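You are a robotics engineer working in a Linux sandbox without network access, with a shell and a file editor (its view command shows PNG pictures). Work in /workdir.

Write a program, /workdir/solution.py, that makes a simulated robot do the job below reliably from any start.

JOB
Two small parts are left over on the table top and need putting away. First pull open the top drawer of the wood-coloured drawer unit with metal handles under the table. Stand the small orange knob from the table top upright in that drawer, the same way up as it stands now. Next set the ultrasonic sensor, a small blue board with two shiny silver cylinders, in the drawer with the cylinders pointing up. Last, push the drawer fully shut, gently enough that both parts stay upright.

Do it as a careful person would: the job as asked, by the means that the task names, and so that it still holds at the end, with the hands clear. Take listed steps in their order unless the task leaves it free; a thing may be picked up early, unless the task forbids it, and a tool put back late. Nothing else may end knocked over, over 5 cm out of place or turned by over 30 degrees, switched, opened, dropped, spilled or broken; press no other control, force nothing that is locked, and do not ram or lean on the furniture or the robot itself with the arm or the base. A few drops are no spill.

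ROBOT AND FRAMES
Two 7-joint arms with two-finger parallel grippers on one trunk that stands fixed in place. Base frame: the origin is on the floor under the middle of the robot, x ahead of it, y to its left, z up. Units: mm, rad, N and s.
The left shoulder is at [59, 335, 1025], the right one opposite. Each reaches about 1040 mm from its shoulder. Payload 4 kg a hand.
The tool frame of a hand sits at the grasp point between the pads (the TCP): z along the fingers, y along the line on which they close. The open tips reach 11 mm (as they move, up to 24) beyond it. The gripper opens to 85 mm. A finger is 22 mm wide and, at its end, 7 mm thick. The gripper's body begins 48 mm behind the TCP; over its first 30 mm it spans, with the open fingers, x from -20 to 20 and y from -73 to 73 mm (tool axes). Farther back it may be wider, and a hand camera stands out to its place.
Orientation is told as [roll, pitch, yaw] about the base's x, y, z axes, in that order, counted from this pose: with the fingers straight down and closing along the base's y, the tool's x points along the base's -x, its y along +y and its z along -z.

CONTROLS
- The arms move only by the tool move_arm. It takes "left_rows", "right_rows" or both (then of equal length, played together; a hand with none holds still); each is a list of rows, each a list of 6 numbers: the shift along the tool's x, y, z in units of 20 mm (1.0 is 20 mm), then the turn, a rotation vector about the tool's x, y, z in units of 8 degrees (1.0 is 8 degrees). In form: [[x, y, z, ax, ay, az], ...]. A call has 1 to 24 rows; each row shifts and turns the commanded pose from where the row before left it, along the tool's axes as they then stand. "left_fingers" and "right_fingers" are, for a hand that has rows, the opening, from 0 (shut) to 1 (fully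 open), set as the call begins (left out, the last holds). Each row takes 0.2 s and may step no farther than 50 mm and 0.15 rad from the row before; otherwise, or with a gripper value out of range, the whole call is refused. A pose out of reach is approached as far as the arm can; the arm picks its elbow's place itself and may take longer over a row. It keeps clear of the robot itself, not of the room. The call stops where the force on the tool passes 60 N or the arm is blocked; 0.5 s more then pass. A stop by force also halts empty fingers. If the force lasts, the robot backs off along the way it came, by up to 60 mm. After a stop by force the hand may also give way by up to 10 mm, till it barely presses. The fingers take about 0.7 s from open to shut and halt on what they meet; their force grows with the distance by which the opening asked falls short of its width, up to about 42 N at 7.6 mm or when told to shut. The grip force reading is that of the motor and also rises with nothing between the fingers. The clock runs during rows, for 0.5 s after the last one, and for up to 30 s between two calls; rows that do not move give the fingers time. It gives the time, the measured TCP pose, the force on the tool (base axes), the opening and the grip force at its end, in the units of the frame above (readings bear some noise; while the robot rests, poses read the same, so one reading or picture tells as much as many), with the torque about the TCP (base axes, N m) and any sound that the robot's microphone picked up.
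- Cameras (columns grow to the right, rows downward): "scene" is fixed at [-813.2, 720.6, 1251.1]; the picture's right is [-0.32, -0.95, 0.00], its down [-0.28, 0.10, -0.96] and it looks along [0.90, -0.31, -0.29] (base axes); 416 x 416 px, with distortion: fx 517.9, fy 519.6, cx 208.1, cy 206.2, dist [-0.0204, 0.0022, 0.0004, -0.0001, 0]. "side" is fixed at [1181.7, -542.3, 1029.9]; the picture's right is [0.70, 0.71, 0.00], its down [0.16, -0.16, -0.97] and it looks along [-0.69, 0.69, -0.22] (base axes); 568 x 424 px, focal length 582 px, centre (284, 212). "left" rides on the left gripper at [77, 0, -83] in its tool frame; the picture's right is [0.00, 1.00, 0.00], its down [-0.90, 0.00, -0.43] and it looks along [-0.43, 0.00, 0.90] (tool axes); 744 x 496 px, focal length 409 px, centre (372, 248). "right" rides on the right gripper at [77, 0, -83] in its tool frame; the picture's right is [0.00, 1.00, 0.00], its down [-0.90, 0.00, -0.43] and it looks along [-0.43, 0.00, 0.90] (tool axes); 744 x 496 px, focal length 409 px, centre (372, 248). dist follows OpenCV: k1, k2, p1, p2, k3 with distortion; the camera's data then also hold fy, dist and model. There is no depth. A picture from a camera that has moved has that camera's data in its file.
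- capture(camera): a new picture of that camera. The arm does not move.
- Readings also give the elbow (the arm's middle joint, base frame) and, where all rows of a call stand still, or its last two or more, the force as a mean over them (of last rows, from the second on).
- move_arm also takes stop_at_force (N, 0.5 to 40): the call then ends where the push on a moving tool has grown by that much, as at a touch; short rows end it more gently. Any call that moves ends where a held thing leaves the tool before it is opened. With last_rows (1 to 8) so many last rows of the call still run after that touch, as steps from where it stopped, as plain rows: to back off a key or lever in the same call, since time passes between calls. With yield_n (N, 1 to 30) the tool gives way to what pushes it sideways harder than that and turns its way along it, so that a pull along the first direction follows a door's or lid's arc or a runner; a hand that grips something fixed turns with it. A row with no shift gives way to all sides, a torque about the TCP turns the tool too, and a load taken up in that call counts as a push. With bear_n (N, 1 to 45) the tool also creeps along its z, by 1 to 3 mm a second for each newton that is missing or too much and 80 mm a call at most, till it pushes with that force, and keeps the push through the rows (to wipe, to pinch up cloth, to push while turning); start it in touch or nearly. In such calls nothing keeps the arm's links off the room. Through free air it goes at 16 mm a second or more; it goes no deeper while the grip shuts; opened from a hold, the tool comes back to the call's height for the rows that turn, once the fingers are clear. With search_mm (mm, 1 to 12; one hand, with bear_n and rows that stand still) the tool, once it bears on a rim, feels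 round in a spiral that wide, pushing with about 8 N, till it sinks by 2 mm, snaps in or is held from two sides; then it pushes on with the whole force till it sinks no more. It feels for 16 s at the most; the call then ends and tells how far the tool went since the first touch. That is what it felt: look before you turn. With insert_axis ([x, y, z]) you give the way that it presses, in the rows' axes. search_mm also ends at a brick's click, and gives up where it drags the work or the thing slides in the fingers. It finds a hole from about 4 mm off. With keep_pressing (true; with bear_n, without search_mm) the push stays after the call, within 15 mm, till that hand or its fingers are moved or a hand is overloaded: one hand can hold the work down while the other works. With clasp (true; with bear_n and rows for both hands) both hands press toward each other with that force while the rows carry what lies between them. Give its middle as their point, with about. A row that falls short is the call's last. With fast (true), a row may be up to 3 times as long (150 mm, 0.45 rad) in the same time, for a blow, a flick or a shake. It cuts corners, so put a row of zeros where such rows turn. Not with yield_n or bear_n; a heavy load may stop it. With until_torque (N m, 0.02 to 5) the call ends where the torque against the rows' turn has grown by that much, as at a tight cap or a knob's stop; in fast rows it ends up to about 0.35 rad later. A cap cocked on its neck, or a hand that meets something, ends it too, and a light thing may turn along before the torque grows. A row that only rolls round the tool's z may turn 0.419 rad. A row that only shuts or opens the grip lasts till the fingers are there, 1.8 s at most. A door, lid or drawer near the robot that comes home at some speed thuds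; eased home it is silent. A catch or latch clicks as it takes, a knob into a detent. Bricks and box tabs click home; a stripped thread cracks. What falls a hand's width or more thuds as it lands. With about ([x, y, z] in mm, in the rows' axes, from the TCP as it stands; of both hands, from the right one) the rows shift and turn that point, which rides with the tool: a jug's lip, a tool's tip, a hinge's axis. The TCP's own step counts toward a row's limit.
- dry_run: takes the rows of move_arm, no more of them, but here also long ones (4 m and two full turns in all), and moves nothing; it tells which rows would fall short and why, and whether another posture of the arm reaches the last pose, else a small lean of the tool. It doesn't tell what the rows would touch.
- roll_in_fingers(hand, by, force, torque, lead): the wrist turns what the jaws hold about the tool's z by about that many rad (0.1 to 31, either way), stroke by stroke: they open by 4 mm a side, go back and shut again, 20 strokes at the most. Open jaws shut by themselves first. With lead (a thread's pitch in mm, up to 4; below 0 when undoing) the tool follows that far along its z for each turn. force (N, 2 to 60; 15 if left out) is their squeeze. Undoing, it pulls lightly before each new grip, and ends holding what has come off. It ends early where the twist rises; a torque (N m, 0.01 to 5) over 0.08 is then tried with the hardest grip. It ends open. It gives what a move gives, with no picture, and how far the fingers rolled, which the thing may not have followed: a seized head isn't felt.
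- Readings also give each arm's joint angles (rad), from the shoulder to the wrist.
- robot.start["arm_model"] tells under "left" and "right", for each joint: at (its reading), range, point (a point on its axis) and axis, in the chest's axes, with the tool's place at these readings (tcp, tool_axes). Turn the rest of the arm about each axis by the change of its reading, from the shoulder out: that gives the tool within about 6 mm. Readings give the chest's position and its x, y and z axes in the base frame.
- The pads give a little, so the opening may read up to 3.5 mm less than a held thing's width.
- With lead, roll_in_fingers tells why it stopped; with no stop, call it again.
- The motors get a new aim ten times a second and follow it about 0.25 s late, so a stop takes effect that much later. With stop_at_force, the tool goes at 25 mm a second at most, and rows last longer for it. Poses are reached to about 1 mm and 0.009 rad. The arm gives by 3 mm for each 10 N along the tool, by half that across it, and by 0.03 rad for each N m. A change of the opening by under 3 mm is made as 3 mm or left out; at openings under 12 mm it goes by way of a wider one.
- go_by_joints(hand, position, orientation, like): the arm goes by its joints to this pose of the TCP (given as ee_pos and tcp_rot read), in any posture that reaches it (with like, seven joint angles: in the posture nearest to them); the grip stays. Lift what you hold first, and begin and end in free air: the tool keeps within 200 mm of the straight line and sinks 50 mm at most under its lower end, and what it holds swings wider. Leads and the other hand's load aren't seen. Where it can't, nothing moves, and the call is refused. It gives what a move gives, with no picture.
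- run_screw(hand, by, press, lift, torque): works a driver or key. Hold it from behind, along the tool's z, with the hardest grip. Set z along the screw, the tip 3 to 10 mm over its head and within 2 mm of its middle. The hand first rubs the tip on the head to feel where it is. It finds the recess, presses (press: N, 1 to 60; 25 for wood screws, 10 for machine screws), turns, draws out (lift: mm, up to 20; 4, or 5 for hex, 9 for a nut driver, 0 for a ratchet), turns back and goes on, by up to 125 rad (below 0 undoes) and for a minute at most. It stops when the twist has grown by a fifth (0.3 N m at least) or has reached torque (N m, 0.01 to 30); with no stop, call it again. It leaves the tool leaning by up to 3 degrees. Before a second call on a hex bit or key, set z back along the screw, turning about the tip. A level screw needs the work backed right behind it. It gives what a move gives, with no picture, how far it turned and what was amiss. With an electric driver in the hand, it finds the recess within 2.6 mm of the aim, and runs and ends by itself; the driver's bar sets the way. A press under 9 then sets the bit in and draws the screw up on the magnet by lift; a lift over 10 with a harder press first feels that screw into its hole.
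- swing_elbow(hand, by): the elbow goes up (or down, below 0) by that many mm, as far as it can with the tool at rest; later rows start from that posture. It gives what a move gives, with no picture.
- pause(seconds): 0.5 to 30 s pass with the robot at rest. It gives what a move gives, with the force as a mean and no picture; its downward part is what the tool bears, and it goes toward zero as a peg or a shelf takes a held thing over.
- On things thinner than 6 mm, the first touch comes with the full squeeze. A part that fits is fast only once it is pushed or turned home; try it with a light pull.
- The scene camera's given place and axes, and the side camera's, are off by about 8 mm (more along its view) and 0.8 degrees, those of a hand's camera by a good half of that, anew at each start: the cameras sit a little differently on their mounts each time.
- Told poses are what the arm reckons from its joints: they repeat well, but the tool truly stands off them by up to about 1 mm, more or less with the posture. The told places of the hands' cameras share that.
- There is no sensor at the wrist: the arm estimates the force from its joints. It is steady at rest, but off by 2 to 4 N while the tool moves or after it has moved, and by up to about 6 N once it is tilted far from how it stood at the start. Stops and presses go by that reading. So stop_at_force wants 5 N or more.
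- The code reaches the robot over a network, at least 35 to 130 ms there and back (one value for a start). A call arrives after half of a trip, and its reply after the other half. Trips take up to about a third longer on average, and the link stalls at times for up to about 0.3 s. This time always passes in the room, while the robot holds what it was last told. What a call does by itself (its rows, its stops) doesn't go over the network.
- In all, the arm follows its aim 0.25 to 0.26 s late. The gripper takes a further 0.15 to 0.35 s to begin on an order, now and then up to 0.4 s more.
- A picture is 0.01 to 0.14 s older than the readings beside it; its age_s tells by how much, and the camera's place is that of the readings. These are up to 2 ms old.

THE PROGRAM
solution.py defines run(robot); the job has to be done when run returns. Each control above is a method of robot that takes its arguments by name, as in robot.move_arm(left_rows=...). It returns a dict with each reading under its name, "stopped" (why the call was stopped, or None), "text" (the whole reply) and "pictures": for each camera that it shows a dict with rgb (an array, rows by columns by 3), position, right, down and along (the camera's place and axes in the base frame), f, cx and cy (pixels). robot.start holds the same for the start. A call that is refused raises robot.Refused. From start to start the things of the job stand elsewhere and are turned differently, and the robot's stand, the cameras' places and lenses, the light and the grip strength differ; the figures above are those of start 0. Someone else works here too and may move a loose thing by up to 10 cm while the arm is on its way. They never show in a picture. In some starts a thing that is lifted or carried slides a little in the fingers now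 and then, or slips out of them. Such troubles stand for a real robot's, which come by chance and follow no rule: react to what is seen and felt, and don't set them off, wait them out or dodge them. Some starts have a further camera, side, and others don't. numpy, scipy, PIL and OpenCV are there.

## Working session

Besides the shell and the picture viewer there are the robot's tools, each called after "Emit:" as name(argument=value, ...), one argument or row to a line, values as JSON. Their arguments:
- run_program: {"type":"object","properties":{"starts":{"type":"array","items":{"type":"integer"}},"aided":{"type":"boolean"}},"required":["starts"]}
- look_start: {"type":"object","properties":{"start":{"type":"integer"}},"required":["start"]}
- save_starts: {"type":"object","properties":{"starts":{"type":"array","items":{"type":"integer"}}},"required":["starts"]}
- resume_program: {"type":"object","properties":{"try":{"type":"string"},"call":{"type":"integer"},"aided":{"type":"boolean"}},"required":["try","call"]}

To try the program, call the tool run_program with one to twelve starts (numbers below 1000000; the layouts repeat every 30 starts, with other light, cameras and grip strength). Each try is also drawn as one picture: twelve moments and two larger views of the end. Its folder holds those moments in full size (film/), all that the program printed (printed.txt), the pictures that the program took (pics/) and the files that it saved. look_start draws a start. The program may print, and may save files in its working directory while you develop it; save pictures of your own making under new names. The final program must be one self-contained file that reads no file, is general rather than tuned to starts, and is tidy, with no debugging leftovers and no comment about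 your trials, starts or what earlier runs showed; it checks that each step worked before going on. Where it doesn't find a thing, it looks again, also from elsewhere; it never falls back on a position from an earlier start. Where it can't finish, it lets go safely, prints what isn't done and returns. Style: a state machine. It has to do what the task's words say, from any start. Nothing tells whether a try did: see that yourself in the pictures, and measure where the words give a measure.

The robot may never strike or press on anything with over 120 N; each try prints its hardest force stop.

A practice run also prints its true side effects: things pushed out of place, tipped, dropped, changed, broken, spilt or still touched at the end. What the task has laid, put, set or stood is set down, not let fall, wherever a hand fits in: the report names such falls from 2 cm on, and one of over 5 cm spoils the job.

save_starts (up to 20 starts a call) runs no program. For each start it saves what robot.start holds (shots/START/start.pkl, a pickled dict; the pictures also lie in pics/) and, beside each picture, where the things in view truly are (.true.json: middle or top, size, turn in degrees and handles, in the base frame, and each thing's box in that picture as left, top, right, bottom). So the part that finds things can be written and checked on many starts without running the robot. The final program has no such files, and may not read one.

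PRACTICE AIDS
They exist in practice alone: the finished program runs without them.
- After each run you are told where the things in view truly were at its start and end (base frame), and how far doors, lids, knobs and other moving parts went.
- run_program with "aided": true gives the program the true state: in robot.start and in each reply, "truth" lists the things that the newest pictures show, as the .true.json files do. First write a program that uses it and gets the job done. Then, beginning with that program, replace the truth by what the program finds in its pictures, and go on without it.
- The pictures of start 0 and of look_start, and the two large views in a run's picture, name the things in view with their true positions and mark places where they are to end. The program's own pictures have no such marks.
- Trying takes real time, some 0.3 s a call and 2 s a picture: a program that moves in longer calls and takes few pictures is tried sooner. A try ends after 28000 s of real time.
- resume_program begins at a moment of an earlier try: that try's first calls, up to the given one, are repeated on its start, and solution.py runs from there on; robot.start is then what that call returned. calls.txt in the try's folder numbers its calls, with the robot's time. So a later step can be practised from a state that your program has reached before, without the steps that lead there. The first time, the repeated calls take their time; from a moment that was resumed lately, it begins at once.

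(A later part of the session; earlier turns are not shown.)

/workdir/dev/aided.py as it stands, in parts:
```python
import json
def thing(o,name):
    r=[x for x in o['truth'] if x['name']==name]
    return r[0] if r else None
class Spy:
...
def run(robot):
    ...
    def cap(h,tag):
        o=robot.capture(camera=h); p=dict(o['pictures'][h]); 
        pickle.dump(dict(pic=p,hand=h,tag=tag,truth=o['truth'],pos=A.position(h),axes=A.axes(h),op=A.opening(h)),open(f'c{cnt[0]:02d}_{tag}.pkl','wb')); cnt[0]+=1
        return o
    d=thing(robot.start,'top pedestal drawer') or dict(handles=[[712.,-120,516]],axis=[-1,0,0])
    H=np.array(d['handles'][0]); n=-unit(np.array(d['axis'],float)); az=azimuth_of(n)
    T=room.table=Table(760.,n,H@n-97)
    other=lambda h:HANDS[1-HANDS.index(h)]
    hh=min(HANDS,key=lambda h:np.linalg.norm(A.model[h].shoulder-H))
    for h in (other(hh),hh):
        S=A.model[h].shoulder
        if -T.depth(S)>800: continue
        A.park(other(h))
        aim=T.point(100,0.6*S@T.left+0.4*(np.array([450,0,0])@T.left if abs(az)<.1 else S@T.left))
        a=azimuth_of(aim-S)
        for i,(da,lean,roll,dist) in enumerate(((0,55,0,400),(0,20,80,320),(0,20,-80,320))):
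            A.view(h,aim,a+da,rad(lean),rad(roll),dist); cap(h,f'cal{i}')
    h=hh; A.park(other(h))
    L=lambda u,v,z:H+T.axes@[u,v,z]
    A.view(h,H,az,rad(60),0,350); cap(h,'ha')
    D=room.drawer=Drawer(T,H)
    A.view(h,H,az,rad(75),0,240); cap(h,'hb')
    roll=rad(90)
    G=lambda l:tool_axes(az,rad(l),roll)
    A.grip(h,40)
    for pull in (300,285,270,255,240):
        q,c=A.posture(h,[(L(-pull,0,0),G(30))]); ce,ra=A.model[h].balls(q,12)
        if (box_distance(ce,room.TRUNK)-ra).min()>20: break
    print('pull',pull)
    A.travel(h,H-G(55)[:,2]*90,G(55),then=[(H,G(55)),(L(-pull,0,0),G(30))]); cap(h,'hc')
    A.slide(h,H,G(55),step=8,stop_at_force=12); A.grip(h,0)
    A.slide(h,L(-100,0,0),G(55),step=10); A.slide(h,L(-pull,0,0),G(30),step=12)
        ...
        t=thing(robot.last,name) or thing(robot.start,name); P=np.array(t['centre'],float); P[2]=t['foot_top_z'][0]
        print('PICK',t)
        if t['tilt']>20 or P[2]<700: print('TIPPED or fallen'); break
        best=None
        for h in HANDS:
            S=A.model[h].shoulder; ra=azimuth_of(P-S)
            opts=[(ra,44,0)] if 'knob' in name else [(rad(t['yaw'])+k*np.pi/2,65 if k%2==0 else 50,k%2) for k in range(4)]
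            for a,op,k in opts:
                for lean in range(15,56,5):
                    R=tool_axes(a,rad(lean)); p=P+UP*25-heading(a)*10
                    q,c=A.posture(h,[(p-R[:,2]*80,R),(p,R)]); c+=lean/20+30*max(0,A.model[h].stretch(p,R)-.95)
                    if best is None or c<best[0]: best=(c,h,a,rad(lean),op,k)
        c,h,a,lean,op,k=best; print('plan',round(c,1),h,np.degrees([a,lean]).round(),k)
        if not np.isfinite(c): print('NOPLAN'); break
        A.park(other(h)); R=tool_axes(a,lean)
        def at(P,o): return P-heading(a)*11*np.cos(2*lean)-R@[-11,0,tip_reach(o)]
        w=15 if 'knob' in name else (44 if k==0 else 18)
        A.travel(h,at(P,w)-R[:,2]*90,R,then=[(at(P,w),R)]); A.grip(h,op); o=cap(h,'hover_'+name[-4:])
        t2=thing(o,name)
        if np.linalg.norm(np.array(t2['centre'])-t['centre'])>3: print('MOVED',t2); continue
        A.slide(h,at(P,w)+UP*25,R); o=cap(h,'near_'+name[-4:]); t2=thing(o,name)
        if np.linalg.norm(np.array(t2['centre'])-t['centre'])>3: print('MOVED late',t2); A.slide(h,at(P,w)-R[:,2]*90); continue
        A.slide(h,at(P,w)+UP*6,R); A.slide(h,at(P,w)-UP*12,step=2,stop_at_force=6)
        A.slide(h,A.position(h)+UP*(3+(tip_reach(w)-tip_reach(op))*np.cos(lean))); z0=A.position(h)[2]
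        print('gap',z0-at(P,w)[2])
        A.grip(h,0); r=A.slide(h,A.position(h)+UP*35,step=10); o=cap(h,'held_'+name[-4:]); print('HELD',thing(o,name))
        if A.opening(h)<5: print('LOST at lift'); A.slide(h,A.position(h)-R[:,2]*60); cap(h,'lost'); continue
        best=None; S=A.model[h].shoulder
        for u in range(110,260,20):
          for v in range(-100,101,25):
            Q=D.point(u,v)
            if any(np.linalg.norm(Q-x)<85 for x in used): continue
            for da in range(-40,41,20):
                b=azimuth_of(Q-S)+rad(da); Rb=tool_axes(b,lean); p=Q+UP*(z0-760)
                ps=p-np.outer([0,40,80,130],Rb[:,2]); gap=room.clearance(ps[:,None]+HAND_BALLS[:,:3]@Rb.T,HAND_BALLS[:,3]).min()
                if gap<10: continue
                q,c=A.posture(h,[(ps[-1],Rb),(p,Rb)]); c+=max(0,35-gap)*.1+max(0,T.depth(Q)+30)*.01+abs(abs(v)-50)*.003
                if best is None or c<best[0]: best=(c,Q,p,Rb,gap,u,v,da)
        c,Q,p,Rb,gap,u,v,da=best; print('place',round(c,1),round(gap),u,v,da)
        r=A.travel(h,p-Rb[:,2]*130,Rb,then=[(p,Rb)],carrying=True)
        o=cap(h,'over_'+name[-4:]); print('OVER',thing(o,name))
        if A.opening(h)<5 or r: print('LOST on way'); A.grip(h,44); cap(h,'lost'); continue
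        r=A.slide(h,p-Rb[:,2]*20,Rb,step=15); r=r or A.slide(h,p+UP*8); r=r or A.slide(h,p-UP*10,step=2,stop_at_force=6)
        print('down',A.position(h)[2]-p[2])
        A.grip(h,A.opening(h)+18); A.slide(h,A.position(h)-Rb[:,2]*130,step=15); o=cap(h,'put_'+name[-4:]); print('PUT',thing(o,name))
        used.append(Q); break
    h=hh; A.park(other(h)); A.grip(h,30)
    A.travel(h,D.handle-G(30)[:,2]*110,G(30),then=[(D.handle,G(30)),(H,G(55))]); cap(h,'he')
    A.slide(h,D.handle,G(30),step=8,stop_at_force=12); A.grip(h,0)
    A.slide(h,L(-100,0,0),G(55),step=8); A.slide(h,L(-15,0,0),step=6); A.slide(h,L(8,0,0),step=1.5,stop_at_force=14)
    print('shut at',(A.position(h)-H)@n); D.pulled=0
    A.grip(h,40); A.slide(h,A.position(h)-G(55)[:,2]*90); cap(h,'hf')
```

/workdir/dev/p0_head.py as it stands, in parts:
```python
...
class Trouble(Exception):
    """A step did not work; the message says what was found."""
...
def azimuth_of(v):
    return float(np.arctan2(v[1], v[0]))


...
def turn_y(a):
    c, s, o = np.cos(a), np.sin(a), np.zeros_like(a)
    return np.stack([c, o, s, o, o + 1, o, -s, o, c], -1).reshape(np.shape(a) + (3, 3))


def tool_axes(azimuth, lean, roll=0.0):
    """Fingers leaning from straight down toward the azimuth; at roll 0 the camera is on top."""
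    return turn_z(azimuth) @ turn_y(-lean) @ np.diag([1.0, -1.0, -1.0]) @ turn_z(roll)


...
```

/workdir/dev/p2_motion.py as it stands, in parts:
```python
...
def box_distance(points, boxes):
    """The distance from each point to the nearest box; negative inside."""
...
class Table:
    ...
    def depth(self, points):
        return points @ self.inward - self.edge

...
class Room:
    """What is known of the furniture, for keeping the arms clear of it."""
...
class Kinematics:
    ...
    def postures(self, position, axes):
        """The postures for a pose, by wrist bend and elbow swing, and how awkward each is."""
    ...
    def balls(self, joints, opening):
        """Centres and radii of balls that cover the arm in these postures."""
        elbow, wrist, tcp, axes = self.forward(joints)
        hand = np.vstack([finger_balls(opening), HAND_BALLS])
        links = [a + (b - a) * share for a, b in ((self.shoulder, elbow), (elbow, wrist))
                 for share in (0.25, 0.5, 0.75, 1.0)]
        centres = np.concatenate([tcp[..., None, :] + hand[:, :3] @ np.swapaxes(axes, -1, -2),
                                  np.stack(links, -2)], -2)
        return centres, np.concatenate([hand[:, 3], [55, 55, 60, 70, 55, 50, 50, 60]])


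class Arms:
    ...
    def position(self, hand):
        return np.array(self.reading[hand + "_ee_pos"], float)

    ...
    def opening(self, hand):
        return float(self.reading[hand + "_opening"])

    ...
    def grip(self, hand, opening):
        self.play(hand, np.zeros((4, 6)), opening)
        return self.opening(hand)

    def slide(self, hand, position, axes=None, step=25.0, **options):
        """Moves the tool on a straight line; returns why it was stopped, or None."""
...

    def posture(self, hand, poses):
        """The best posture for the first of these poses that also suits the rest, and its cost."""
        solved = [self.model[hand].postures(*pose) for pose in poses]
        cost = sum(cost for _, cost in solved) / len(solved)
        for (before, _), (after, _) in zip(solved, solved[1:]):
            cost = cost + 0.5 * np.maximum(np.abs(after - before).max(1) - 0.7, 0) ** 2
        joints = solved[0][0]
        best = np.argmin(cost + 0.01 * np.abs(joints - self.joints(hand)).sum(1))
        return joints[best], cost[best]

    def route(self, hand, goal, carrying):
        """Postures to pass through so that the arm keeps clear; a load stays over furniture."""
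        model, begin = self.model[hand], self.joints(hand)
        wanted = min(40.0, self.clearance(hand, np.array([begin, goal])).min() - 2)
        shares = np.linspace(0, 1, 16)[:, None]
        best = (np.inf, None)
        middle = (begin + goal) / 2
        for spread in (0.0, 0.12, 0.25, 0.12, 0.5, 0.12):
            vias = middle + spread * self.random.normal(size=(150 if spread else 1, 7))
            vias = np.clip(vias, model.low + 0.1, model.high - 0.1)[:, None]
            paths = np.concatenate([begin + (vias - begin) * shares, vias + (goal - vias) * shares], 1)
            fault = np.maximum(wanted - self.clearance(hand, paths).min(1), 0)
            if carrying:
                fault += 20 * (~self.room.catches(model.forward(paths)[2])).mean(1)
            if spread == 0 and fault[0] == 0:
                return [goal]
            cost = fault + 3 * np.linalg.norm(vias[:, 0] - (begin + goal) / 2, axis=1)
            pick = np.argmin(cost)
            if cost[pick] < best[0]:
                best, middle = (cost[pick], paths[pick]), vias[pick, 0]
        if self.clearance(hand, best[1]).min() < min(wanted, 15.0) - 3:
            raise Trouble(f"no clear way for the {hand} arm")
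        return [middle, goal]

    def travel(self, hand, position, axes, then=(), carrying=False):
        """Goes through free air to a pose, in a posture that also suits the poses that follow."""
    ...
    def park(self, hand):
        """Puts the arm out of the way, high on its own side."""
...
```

```bash
cd /workdir && cat > dev/p3_plan.py <<'E'
# ---------------------------------------------------------------- plans

@dataclass
class Stroke:
    """How a hand holds the handle: it straightens up as the drawer comes out from under the table."""
    hand: str
    drawer: Drawer
    roll: float
    skew: float
    length: float

    FLAT_RUN = 100.0

    def pose(self, pulled, back=0.0):
        inward = self.drawer.table.inward
        lean = np.interp(pulled, [self.FLAT_RUN, self.length], np.radians([55, 30]))
        axes = tool_axes(azimuth_of(inward), lean, self.roll) @ turn_y(self.skew)
        return self.drawer.shut - inward * pulled - axes[:, 2] * back, axes

    def poses(self):
        """From the approach to the shut drawer to the retreat from the open one."""
        along = [self.pose(pulled) for pulled in np.linspace(0, self.length, 5)]
        return [self.pose(0, 90), *along, self.pose(self.length, 80)]


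def plan_stroke(arms, drawer, hands):
    """The hand, hold and length of pull that suit the arms best."""
    best = (np.inf, None)
    for hand, roll, skew, length in product(hands, (np.pi / 2, -np.pi / 2), (0, 0.3, 0.55),
                                            (340, 320, 300, 280, 260)):
        stroke = Stroke(hand, drawer, roll, -skew, length)
        cost = 0.025 * (340 - length) + 1.5 * skew
        if cost >= best[0]:
            continue
        poses = stroke.poses()
        path, awkward = arms.sequence(hand, poses)
        centres, radii = arms.model[hand].balls(path, 20)
        gap = (box_distance(centres, Room.TRUNK) - radii).min()
        cost += awkward + 0.15 * max(35 - gap, 0)
        if cost < best[0] and gap > 10:
            best = (cost, stroke)
    if best[1] is None:
        raise Trouble("neither hand can work the drawer")
    return best[1]


E
python3 - <<'E'
s=open('dev/p2_motion.py').read()
a=s.index("    def posture(self, hand, poses):"); b=s.index("    def route(")
s=s[:a]+'''    def sequence(self, hand, poses):
        """The best postures for poses that follow on one another, and how awkward they are."""
        joints, costs = map(np.array, zip(*(self.model[hand].postures(*pose) for pose in poses)))
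        steps = np.abs(np.diff(joints, axis=0)).max(-1, initial=0)
        cost = costs.max(0) + (np.maximum(steps - 0.5, 0) ** 2).sum(0)
        best = np.argmin(cost + 0.01 * np.abs(joints[0] - self.joints(hand)).sum(1))
        return joints[:, best], cost[best]

    def posture(self, hand, poses):
        path, cost = self.sequence(hand, poses)
        return path[0], cost

'''+s[b:]
open('dev/p2_motion.py','w').write(s)
s=open('dev/aided.py').read()
a=s.index("    roll=rad(90)\n"); b=s.index("    used=[]")
s=s[:a]+'''    st=plan_stroke(A,D,hands); h=hh=st.hand; print('pull',st.hand,round(st.roll),st.skew,st.length)
    A.park(other(h)); A.grip(h,40); ps=st.poses()
    A.travel(h,*ps[0],then=ps[1:]); cap(h,'hc')
    A.slide(h,*st.pose(0),step=8,stop_at_force=12); A.grip(h,0)
    A.slide(h,*st.pose(100),step=10); A.slide(h,*st.pose(st.length),step=12)
    D.pulled=(H-A.position(h))@n
    A.grip(h,28); A.slide(h,*st.pose(D.pulled,80)); cap(h,'hd')
'''+s[b:]
a=s.index("    A.travel(h,D.handle-G(30)")
s=s[:a]+'''    A.travel(h,*ps[-1],then=ps[-2::-1]); cap(h,'he')
    A.slide(h,*st.pose(D.pulled),step=8,stop_at_force=12); A.grip(h,0)
    A.slide(h,*st.pose(100),step=8); A.slide(h,*st.pose(15),step=6); A.slide(h,*st.pose(-8),step=1.5,stop_at_force=14)
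    print('shut at',(A.position(h)-H)@n); D.pulled=0
    A.grip(h,40); A.slide(h,*st.pose(0,90)); cap(h,'hf')
'''
s=s.replace("        if -T.depth(S)>800: continue\n","        if -T.depth(S)>800: continue\n        hands.append(h)\n").replace("    for h in (other(hh),hh):","    hands=[]\n    for h in (other(hh),hh):")
s=s.replace("np.linalg.norm(A.model[h].shoulder-H)","np.linalg.norm(A.model[h].shoulder-H+n*300)")
s=s.replace("range(15,56,5)","range(25,56,5)").replace("if gap<10: continue","if gap<5: continue").replace("range(-40,41,20)","range(-60,61,20)").replace("range(110,260,20)","range(120,260,15)")
s=s.replace("q,c=A.posture(h,[(ps[-1],Rb),(p,Rb)]); c+=max(0,35-gap)*.1+max(0,T.depth(Q)+30)*.01+abs(abs(v)-50)*.003","c=max(0,35-gap)*.1+max(0,T.depth(Q)+30)*.01+abs(abs(v)-50)*.003\n                if best and c>best[0]: continue\n                c+=A.posture(h,[(ps[-1],Rb),(p,Rb)])[1]")
open('dev/aided.py','w').write(s)
E
cat dev/p0_head.py dev/p2_motion.py dev/p3_plan.py dev/aided.py > solution.py; export OMP_NUM_THREADS=1; time (python3 dev/mock.py 1 5 7 27 0 21 > /tmp/m1 & python3 dev/mock.py 8 4 29 11 15 22 ; wait; cat /tmp/m1)
```

```text
8 go 23 pull right 2 0 300 | plan 1.2 left [-19.  25.] 0 | place 1.5 20 150 -50 0 | plan 1.2 left [-71.  25.] 0 | place 1.7 18 150 75 -20 y", line 536, in runTypeError: Arms.travel() got multiple values for argument 'then'
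4 go 23 pull left -2 0 300 | plan 1.2 left [-9. 25.] 0 | place 1.5 20 150 50 -20 | plan 1.2 left [-28.  25.] 0 | place 1.7 19 150 -100 0 y", line 536, in runTypeError: Arms.travel() got multiple values for argument 'then'
29 go 16 pull left 2 0 340 | plan 1.3 left [46. 25.] 0 | place 0.0 36 180 50 0 | plan 1.2 left [298.  25.] 0 | place 0.0 36 180 -50 0 y", line 536, in runTypeError: Arms.travel() got multiple values for argument 'then'
11 go 23 pull right 2 0 340 | plan 1.2 left [-15.  25.] 0 | place 0.0 36 180 50 0 | plan 2.0 left [333.  40.] 1 | place 0.0 36 195 -50 0 y", line 536, in runTypeError: Arms.travel() got multiple values for argument 'then'
15 go 20 pull right 2 0 300 | plan 1.2 right [11. 25.] 0 | place 1.5 20 150 50 40 | plan 1.2 right [282.  25.] 1 | place 1.5 20 150 -50 -60 y", line 536, in runTypeError: Arms.travel() got multiple values for argument 'then'
22 go 25 pull left 2 0 300 | plan 1.5 right [21. 30.] 0 | place 1.2 23 165 -50 -60 | plan 1.2 left [-21.  25.] 1 | place 1.5 20 150 75 -20 y", line 536, in runTypeError: Arms.travel() got multiple values for argument 'then'
1 go 20 pull right 2 0 300 | plan 1.2 right [19. 25.] 0 | place 1.5 20 150 50 40 | plan 1.2 right [-9. 25.] 1 | place 1.5 20 150 -50 -60 y", line 536, in runTypeError: Arms.travel() got multiple values for argument 'then'
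5 go 18 pull left 2 0 260 | plan 1.2 left [-18.  25.] 0 y", line 527, in runTypeError: cannot unpack non-iterable NoneType object
7 go 22 pull right -2 0 340 | plan 1.2 left [-2. 25.] 0 | place 0.0 36 180 50 40 | plan 1.2 left [-26.  25.] 0 | place 0.1 34 165 -50 20 y", line 536, in runTypeError: Arms.travel() got multiple values for argument 'then'
27 go 22 pull right 2 0 340 | plan 1.2 left [-13.  25.] 0 | place 0.0 36 180 -50 0 | plan 1.4 right [42. 25.] 0 | place 0.0 36 180 50 20 y", line 536, in runTypeError: Arms.travel() got multiple values for argument 'then'
0 go 16 pull left 2 0 340 | plan 1.3 left [37. 25.] 0 | place 0.0 36 180 -50 20 | plan 1.2 left [-41.  25.] 0 | place 0.0 36 180 50 0 y", line 536, in runTypeError: Arms.travel() got multiple values for argument 'then'
21 go 25 pull right 2 0 340 | plan 1.2 left [-19.  25.] 0 | place 0.0 35 180 -50 -20 | plan 2.0 right [24. 40.] 1 | place 0.0 44 195 50 20 y", line 536, in runTypeError: Arms.travel() got multiple values for argument 'then'
real	0m56.595s
user	1m36.780s
sys	0m8.594s
```

```bash
cd /workdir && sed -i 's/np.radians(\[55, 30\])/np.radians([55, 27])/; s/self.pose(self.length, 80)/self.pose(self.length, 65)/' dev/p3_plan.py && sed -i 's/\[55, 55, 60, 70, 55, 50, 50, 60\]/[55, 55, 60, 70, 55, 48, 45, 50]/' dev/p2_motion.py && sed -i 's/ps=st.poses()/sp=st.poses()/; s/\*ps\[0\],then=ps\[1:\]/*sp[0],then=sp[1:]/; s/\*ps\[-1\],then=ps\[-2::-1\]/*sp[-1],then=sp[-2::-1]/; s/st.pose(D.pulled,80)/st.pose(D.pulled,65)/' dev/aided.py
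cat dev/p0_head.py dev/p2_motion.py dev/p3_plan.py dev/aided.py > solution.py; export OMP_NUM_THREADS=1; time (python3 dev/mock.py 1 5 > /tmp/m1 & python3 dev/mock.py 8 4  ; wait; cat /tmp/m1)
```

```text
8 go 25 pull right -2 -0.3 340 | plan 1.2 left [-19.  25.] 0 | place 0.0 35 165 -50 -20 | plan 1.2 left [-71.  25.] 0 | place 0.0 36 180 50 0 
4 go 25 pull left -2 0 340 | plan 1.2 left [-9. 25.] 0 | place 0.0 36 180 -50 0 | plan 1.2 left [-28.  25.] 0 | place 0.0 36 180 50 0 
1 go 22 pull right -2 -0.3 340 | plan 1.2 right [19. 25.] 0 | place 0.0 36 180 -50 40 | plan 1.2 right [-9. 25.] 1 | place 0.0 36 180 50 20 
5 go 25 pull left 2 0 280 | plan 1.2 left [-18.  25.] 0 | place 2.8 7 135 -50 -20 | plan 1.2 left [46. 25.] 0 | place 2.8 7 150 50 0 
real	0m24.543s
user	0m43.208s
sys	0m3.920s
```

Emit:
run_program(
  starts=[5,0],
  aided=true,
)

```text
start 5: the program ran to its end; ended at 207 s after 86 calls; force stops 0; side effects: none; picture: runs/007_start5/film.png
truly, at the start (base frame, mm): top pedestal drawer middle [903.0, -70.0, 503.0], slid to 0.0 (shut 0.0, open 455.0); spare knob middle [817.0, 77.0, 767.0], turned -175.0 degrees; ultrasonic sensor middle [674.0, -36.0, 768.0], turned 46.0 degrees; sponge middle [660.0, -360.0, 776.0]; pliers middle [718.0, -218.0, 768.0], turned -20.0 degrees; kitchen scale tare button middle [754.0, -405.0, 779.0], slid to -0.0 (shut 0.0, open 2.0); kitchen scale middle [840.0, -350.0, 769.0], turned -90.0 degrees
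truly, at the end (base frame, mm): top pedestal drawer middle [903.0, -70.0, 503.0], slid to -0.0 (shut 0.0, open 455.0); spare knob middle [817.0, -126.0, 498.0], turned 159.0 degrees; ultrasonic sensor middle [816.0, -25.0, 498.0], turned -37.0 degrees; pliers middle [718.0, -218.0, 768.0], turned -20.0 degrees; sponge middle [660.0, -360.0, 776.0]; middle pedestal drawer middle [899.0, -70.0, 348.0], slid to 0.0 (shut 0.0, open 455.0); solder reel middle [922.0, -76.0, 773.0], turned -90.0 degrees; soldering tile middle [915.0, 35.0, 763.0], turned -88.0 degrees; kitchen scale middle [840.0, -350.0, 769.0], turned -90.0 degrees; kitchen scale tare button middle [754.0, -405.0, 779.0], slid to -0.0 (shut 0.0, open 2.0)
truly, parts that move: top pedestal drawer slides from 0 (shut) to 455 (open) mm: 0 at the start, 0 to 278.7 on the way, -0 at the end; kitchen scale tare button slides from 0 (shut) to 2 (open) mm: -0 at the start, -0 to -0 on the way, -0 at the end; test key slides from 0 (shut) to 3 (open) mm: -0 at the start, -0 to -0 on the way, -0 at the end; solder wire turns from 0 (shut) to 70 (open) degrees: 0 at the start, 0 to 0 on the way, 0 at the end; middle pedestal drawer slides from 0 (shut) to 455 (open) mm: 0 at the start, 0 to 0 on the way, 0 at the end; speed dial turns from -120 (shut) to 120 (open) degrees: -120 at the start, -120 to -120 on the way, -120 at the end; fan rotor turns from 0 (shut) to 360 (open) degrees: 0 at the start, 0 to 0 on the way, 0 at the end; servo dial turns from -120 (shut) to 120 (open) degrees: -120 at the start, -120 to -120 on the way, -120 at the end
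q 0.01  
   67 go l 161.8 [488.1, 12.6, 634.9] F [2.9, 0.2, 1.1] op 42.2 24.4 q [0.7, 1.06, 0.08, 1.97, 0.19, -0.33, -0.22] dq 0.02  
OVER {'name': 'ultrasonic sensor', 'centre': [493.0, 9.0, 616.0], 'size': [28.0, 45.0, 16.0], 'yaw': -37.0, 'tilt': 0, 'foot_top_z': [608.0, 624.0]}
   69 mo l 164.1 [526.2, -14.8, 535.6] F [0.3, -0.5, 1.7] op 42.2 24.5 q [0.69, 1.32, 0.08, 1.7, 0.17, -0.32, -0.22] dq   
   70 mo l 164.9 [532.6, -20.4, 525.5] F [2.3, 0.5, 1.7] op 42.2 24.2 q [0.69, 1.35, 0.08, 1.65, 0.17, -0.3, -0.22] dq   
   71 mo l 167.0 [532.7, -20.3, 518.1] F [2.3, 0.6, 2.7] op 42.2 24.5 q [0.69, 1.37, 0.08, 1.64, 0.17, -0.31, -0.22] dq  stopped in row 7 (left hand): the force on the tool changed by as much as was asked; the commanded pose now lies on the row's line, as far along as th 
down 0.8000000000000682
   72 mo l 168.8 [532.7, -20.5, 518.1] F [2.2, 0.6, 2.6] op 59.8 0.0 q [0.69, 1.37, 0.08, 1.64, 0.17, -0.31, -0.22] dq   
   73 mo l 171.2 [488.0, 12.3, 635.3] F [1.2, 0.3, 0.3] op 59.8 0.1 q [0.69, 1.07, 0.08, 1.98, 0.16, -0.35, -0.2] dq   
PUT {'name': 'ultrasonic sensor', 'centre': [538.0, -25.0, 498.0], 'size': [28.0, 45.0, 16.0], 'yaw': -37.0, 'tilt': 0, 'foot_top_z': [490.0, 507.0]}
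   75 mo l 173.3 [488.3, 11.8, 635.5] F [1.7, 0.6, 0.6] op 29.9 0.0 q [0.7, 1.06, 0.08, 1.97, 0.16, -0.33, -0.2] dq   
   76 go l 178.5 [376.7, -148.5, 658.2] F [1.9, -0.3, 2.8] op 29.9 0.0 q [1.02, 1.06, -0.08, 1.92, -0.54, -0.43, 0.8] dq 0.06  
   77 go l 182.0 [352.5, -69.6, 574.0] F [1.9, -0.4, 3.2] op 29.9 0.1 q [1.22, 1.24, 0.02, 1.81, -1.38, -0.42, 1.75] dq 0.03  
   79 mo l 185.4 [382.9, -69.9, 515.7] F [0.6, -0.4, 2.7] op 29.9 0.1 q [1.18, 1.38, 0.05, 1.68, -1.31, -0.4, 1.73] dq   
   80 mo l 187.4 [383.6, -70.0, 515.8] F [3.9, -1.5, 2.5] op 11.2 27.2 q [1.18, 1.38, 0.05, 1.68, -1.3, -0.41, 1.71] dq   
   81 mo l 193.4 [561.0, -69.9, 514.7] F [1.6, 0.6, 1.7] op 11.2 26.8 q [1.17, 1.63, 0.23, 1.36, -1.25, -0.69, 1.65] dq   
   82 mo l 197.0 [645.4, -70.1, 514.7] F [-2.5, -3.6, 1.9] op 11.2 27.1 q [1.03, 1.66, 0.28, 1.17, -1.29, -0.58, 1.82] dq   
   83 mo l 201.2 [663.9, -70.3, 514.8] F [-10.0, -1.0, -0.6] op 11.2 26.9 q [1.0, 1.68, 0.29, 1.12, -1.29, -0.56, 1.85] dq   {'heard': 'click'}
shut at 1.8999999999999773
   84 mo l 205.0 [663.9, -70.0, 513.6] F [3.3, -0.5, 2.7] op 40.1 0.1 q [1.01, 1.69, 0.29, 1.12, -1.29, -0.57, 1.84] dq   
   85 mo l 206.6 [596.2, -69.8, 573.7] F [4.3, -1.0, 1.3] op 40.1 0.2 q [1.12, 1.51, 0.27, 1.44, -1.2, -0.63, 1.67] dq

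start 0: the program ran to its end; ended at 170 s after 77 calls; force stops 0; side effects: none; picture: runs/007_start0/film.png
truly, at the start (base frame, mm): top pedestal drawer middle [864.0, 554.0, 503.0], slid to 0.0 (shut 0.0, open 455.0); spare knob middle [518.0, 681.0, 767.0], turned -30.0 degrees; ultrasonic sensor middle [519.0, 529.0, 768.0], turned -41.0 degrees; wire offcut middle [650.0, 747.0, 775.0], turned -59.0 degrees; wire offcut middle [661.0, 753.0, 775.0], turned -47.0 degrees; steel parts dish middle [661.0, 753.0, 781.0], turned -45.0 degrees; soldering tile middle [799.0, 637.0, 763.0], turned -43.0 degrees; cross screwdriver middle [604.0, 881.0, 775.0], turned 41.0 degrees; cell tester middle [525.0, 924.0, 776.0], turned -45.0 degrees; speed dial middle [761.0, 868.0, 818.0], turned to -120.0 degrees (shut -120.0, open 120.0); solder reel middle [882.0, 563.0, 773.0], turned -45.0 degrees
truly, at the end (base frame, mm): top pedestal drawer middle [864.0, 554.0, 503.0], slid to -0.0 (shut 0.0, open 455.0); spare knob middle [794.0, 546.0, 498.0], turned -70.0 degrees; ultrasonic sensor middle [862.0, 474.0, 498.0], turned -10.0 degrees; pliers middle [838.0, 319.0, 768.0], turned 25.0 degrees; sponge middle [898.0, 177.0, 776.0]; middle pedestal drawer middle [862.0, 551.0, 348.0], slid to 0.0 (shut 0.0, open 455.0); solder reel middle [882.0, 563.0, 773.0], turned -45.0 degrees; soldering tile middle [799.0, 637.0, 763.0], turned -43.0 degrees; kitchen scale middle [1018.0, 312.0, 769.0], turned -45.0 degrees
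truly, parts that move: top pedestal drawer slides from 0 (shut) to 455 (open) mm: 0 at the start, 0 to 338.3 on the way, -0 at the end; speed dial turns from -120 (shut) to 120 (open) degrees: -120 at the start, -120 to -120 on the way, -120 at the end; test key slides from 0 (shut) to 3 (open) mm: -0 at the start, -0 to -0 on the way, -0 at the end; sprung contact slides from 0 (shut) to 3 (open) mm: 0 at the start, 0 to 0 on the way, 0 at the end; ribbon end turns from 0 (shut) to 75 (open) degrees: -0 at the start, -0 to -0 on the way, -0 at the end; ribbon end turns from 0 (shut) to 75 (open) degrees: -0 at the start, -0 to -0 on the way, -0 at the end; ribbon span turns from 0 (shut) to 75 (open) degrees: -0.8 at the start, -0.8 to -0.8 on the way, -0.8 at the end; ribbon span turns from 0 (shut) to 75 (open) degrees: -0.7 at the start, -0.7 to -0.7 on the way, -0.7 at the end
0, 624.0]}
   59 mo l 129.2 [608.8, 237.4, 535.5] F [0.9, 0.5, 1.8] op 42.8 41.1 q [0.11, 1.32, -0.08, 1.76, -0.13, -0.38, 0.19] dq   
   60 mo l 130.0 [615.7, 236.3, 525.6] F [0.1, 0.2, 2.1] op 42.8 40.8 q [0.11, 1.35, -0.08, 1.72, -0.13, -0.36, 0.19] dq   
   61 mo l 132.4 [617.4, 236.0, 517.9] F [-1.1, 0.4, 1.3] op 42.8 40.7 q [0.11, 1.36, -0.07, 1.7, -0.13, -0.36, 0.19] dq  stopped in row 8 (left hand): the force on the tool changed by as much as was asked; the commanded pose now lies on the row's line, as far along as th 
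down 0.5
   62 mo l 134.2 [616.5, 236.4, 518.1] F [0.4, 0.2, 0.5] op 60.3 0.1 q [0.11, 1.36, -0.08, 1.71, -0.13, -0.37, 0.19] dq   
   63 mo l 136.6 [562.3, 244.7, 635.2] F [-0.2, 0.4, 0.2] op 60.3 0.1 q [0.1, 1.07, -0.08, 2.04, -0.14, -0.4, 0.18] dq   
PUT {'name': 'ultrasonic sensor', 'centre': [623.0, 235.0, 498.0], 'size': [28.0, 45.0, 16.0], 'yaw': -10.0, 'tilt': 0, 'foot_top_z': [490.0, 507.0]}
   65 mo l 138.7 [562.6, 244.6, 635.3] F [-0.7, 0.4, 0.0] op 30.4 0.1 q [0.12, 1.06, -0.07, 2.04, -0.15, -0.4, 0.18] dq   
   66 go l 143.5 [493.7, 37.5, 628.4] F [1.4, 0.0, 0.3] op 30.4 0.0 q [0.59, 1.09, -0.16, 1.91, -1.0, -0.38, 0.83] dq 0.06  
   67 go l 146.6 [433.2, 122.9, 574.0] F [-1.6, -0.3, 0.1] op 30.4 0.2 q [0.82, 1.23, -0.02, 1.87, -1.69, -0.48, 1.66] dq 0.02  
   69 mo l 149.9 [453.8, 144.3, 515.9] F [-0.7, -0.1, 0.0] op 30.4 0.1 q [0.8, 1.38, 0.04, 1.77, -1.56, -0.44, 1.55] dq   
   70 mo l 151.9 [454.3, 144.2, 517.1] F [2.2, 0.2, 1.2] op 11.6 41.5 q [0.8, 1.38, 0.04, 1.78, -1.55, -0.43, 1.54] dq   
   71 mo l 157.3 [587.4, 277.5, 515.9] F [-3.9, -0.3, 0.6] op 11.2 41.6 q [0.74, 1.57, 0.27, 1.59, -1.49, -0.58, 1.52] dq   
   72 mo l 159.1 [622.0, 311.9, 515.5] F [-2.4, -2.6, 3.8] op 11.2 41.5 q [0.7, 1.64, 0.32, 1.5, -1.5, -0.63, 1.55] dq   
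   73 mo l 162.7 [683.6, 373.6, 515.6] F [-3.3, -1.4, -1.5] op 11.2 41.7 q [0.57, 1.67, 0.41, 1.39, -1.41, -0.56, 1.57] dq   
   74 mo l 166.6 [694.4, 384.4, 515.6] F [-3.0, -0.8, -1.5] op 11.2 41.2 q [0.54, 1.67, 0.42, 1.37, -1.39, -0.53, 1.58] dq  stopped in row 16 (left hand): the force on the tool changed by as much as was asked; the commanded pose now lies on the row's line, as far along as t {'heard': 'click'}
shut at 0.5656854249492059
   75 mo l 168.4 [695.1, 384.3, 516.1] F [0.2, 1.1, -1.3] op 40.0 0.1 q [0.54, 1.67, 0.42, 1.37, -1.39, -0.53, 1.58] dq   
   76 mo l 169.8 [641.8, 331.6, 568.3] F [-0.1, -0.2, -1.9] op 40.0 0.1 q [0.68, 1.52, 0.37, 1.6, -1.43, -0.58, 1.54] dq
```

```bash
cd /workdir && cat > dev/mp.py <<'E'
import sys,cv2,numpy as np,pickle
out,cols,sc=sys.argv[1],int(sys.argv[2]),float(sys.argv[3])
ims=[]
for f in sys.argv[4:]:
    im=pickle.load(open(f,'rb'))['pic']['rgb'][:,:,::-1]
    c=cv2.resize(im,None,fx=sc,fy=sc,interpolation=cv2.INTER_AREA if sc<1 else cv2.INTER_CUBIC)
    p=f.split('/'); cv2.putText(c,p[-2].split('_')[-1]+' '+p[-1][:-4],(5,18),0,0.5,(0,255,255),1); ims.append(c)
while len(ims)%cols: ims.append(np.zeros_like(ims[0]))
cv2.imwrite(out,np.vstack([np.hstack(ims[r:r+cols]) for r in range(0,len(ims),cols)]))
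E
grep -vE "^ +[0-9]+ (go|mo)" runs/007_start5/printed.txt | cut -c1-170; grep -E "^ +(3[4-9]|4[0-2]) " runs/007_start5/printed.txt | cut -c1-85; python3 dev/mp.py view/a.jpg 3 0.8 runs/007_start5/c0[0-2]* runs/007_start5/c*{hover,near,held,put}*k{nob,}.pkl runs/007_start5/c*{hover,held,put}*nsor.pkl 2>&1 | tail -1;  python3 dev/mp.py view/a.jpg 3 0.7 runs/007_start5/c0[0-2]* runs/007_start5/c*{hover,held,put}*knob.pkl runs/007_start5/c*{hover,held,put}*nsor.pkl
```

```text
pull left 2 0 280
PICK {'name': 'spare knob', 'centre': [817.0, 77.0, 767.0], 'size': [20.0, 20.0, 15.0], 'yaw': -175.0, 'tilt': 0, 'foot_top_z': [760.0, 775.0]}
plan 1.2 left [-18.  25.] 0
gap 2.9963701841655848
HELD {'name': 'spare knob', 'centre': [817.0, 77.0, 802.0], 'size': [20.0, 20.0, 15.0], 'yaw': -175.0, 'tilt': 0, 'foot_top_z': [795.0, 810.0]}
place 2.8 7 150 -50 0
OVER {'name': 'spare knob', 'centre': [498.0, -87.0, 616.0], 'size': [20.0, 20.0, 15.0], 'yaw': 160.0, 'tilt': 0, 'foot_top_z': [608.0, 623.0]}
down 0.40000000000009095
PUT {'name': 'spare knob', 'centre': [538.0, -126.0, 498.0], 'size': [20.0, 20.0, 15.0], 'yaw': 159.0, 'tilt': 0, 'foot_top_z': [490.0, 505.0]}
PICK {'name': 'ultrasonic sensor', 'centre': [674.0, -36.0, 768.0], 'size': [28.0, 45.0, 16.0], 'yaw': 46.0, 'tilt': 0, 'foot_top_z': [760.0, 776.0]}
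plan 1.2 left [46. 25.] 0
gap 2.7977276506783255
HELD {'name': 'ultrasonic sensor', 'centre': [674.0, -36.0, 802.0], 'size': [28.0, 45.0, 16.0], 'yaw': 46.0, 'tilt': 1, 'foot_top_z': [794.0, 810.0]}
place 2.8 7 150 50 0
OVER {'name': 'ultrasonic sensor', 'centre': [493.0, 9.0, 616.0], 'size': [28.0, 45.0, 16.0], 'yaw': -37.0, 'tilt': 0, 'foot_top_z': [608.0, 624.0]}
down 0.8000000000000682
PUT {'name': 'ultrasonic sensor', 'centre': [538.0, -25.0, 498.0], 'size': [28.0, 45.0, 16.0], 'yaw': -37.0, 'tilt': 0, 'foot_top_z': [490.0, 507.0]}
shut at 1.8999999999999773
   34 go l 106.5 [773.7, 91.6, 868.6] F [1.8, -0.4, 1.3] op 27.9 0.0 q [0.32, 0.92, -
   35 mo l 108.3 [773.7, 91.4, 868.4] F [1.7, -0.5, 1.3] op 43.9 0.0 q [0.32, 0.92, -
   37 mo l 109.8 [810.1, 79.2, 811.2] F [2.7, -0.5, 4.1] op 43.9 0.1 q [0.32, 1.09, 0
   39 mo l 110.9 [809.8, 79.7, 793.5] F [2.1, 0.2, 0.1] op 43.9 0.1 q [0.32, 1.11, 0.
   40 mo l 113.1 [810.4, 79.7, 784.2] F [2.2, -0.1, 3.4] op 43.9 0.5 q [0.32, 1.12, 0
   41 mo l 113.9 [809.9, 79.8, 789.8] F [2.2, -0.4, 3.5] op 43.9 0.0 q [0.32, 1.12, 0
   42 mo l 115.9 [809.9, 79.8, 789.6] F [2.5, -0.1, 3.9] op 20.1 27.1 q [0.32, 1.12, 
FileNotFoundError: [Errno 2] No such file or directory: 'runs/007_start5/c*hover*k.pkl'
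```

View /workdir/view/a.jpg

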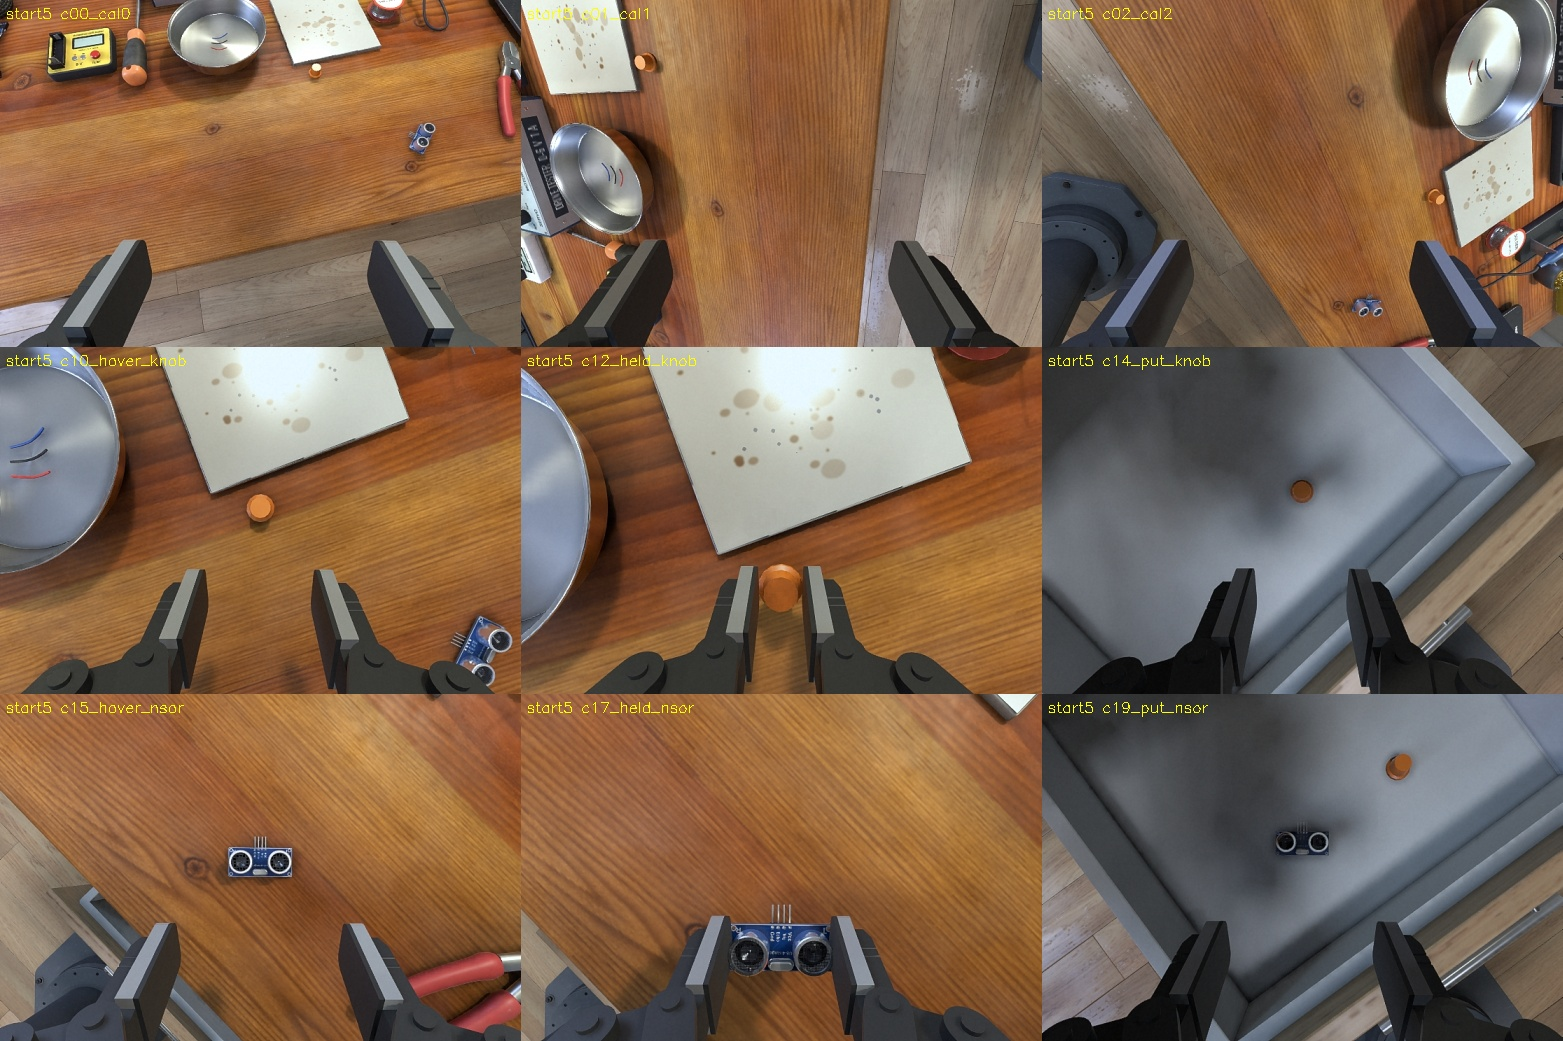

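```bash
cd /workdir && python3 - <<'E'
s=open('dev/aided.py').read()
s=s.replace("import json\n","import json,builtins\ndef print(*a):\n    builtins.print(*a,file=open('log.txt','a'))\n")
s=s.replace("UP*(3+(tip","UP*((6 if 'knob' in name and int(robot.start['left_ee_pos'][0]*10)%2 else 3)+(tip")
s=s.replace("print('HELD',thing(o,name))","print('HELD',A.opening(h),thing(o,name))").replace("print('OVER',thing(o,name))","print('OVER',A.opening(h),thing(o,name))")
open('dev/aided.py','w').write(s)
E
cat dev/p0_head.py dev/p2_motion.py dev/p3_plan.py dev/aided.py > solution.py
```

```text
(no output)
```

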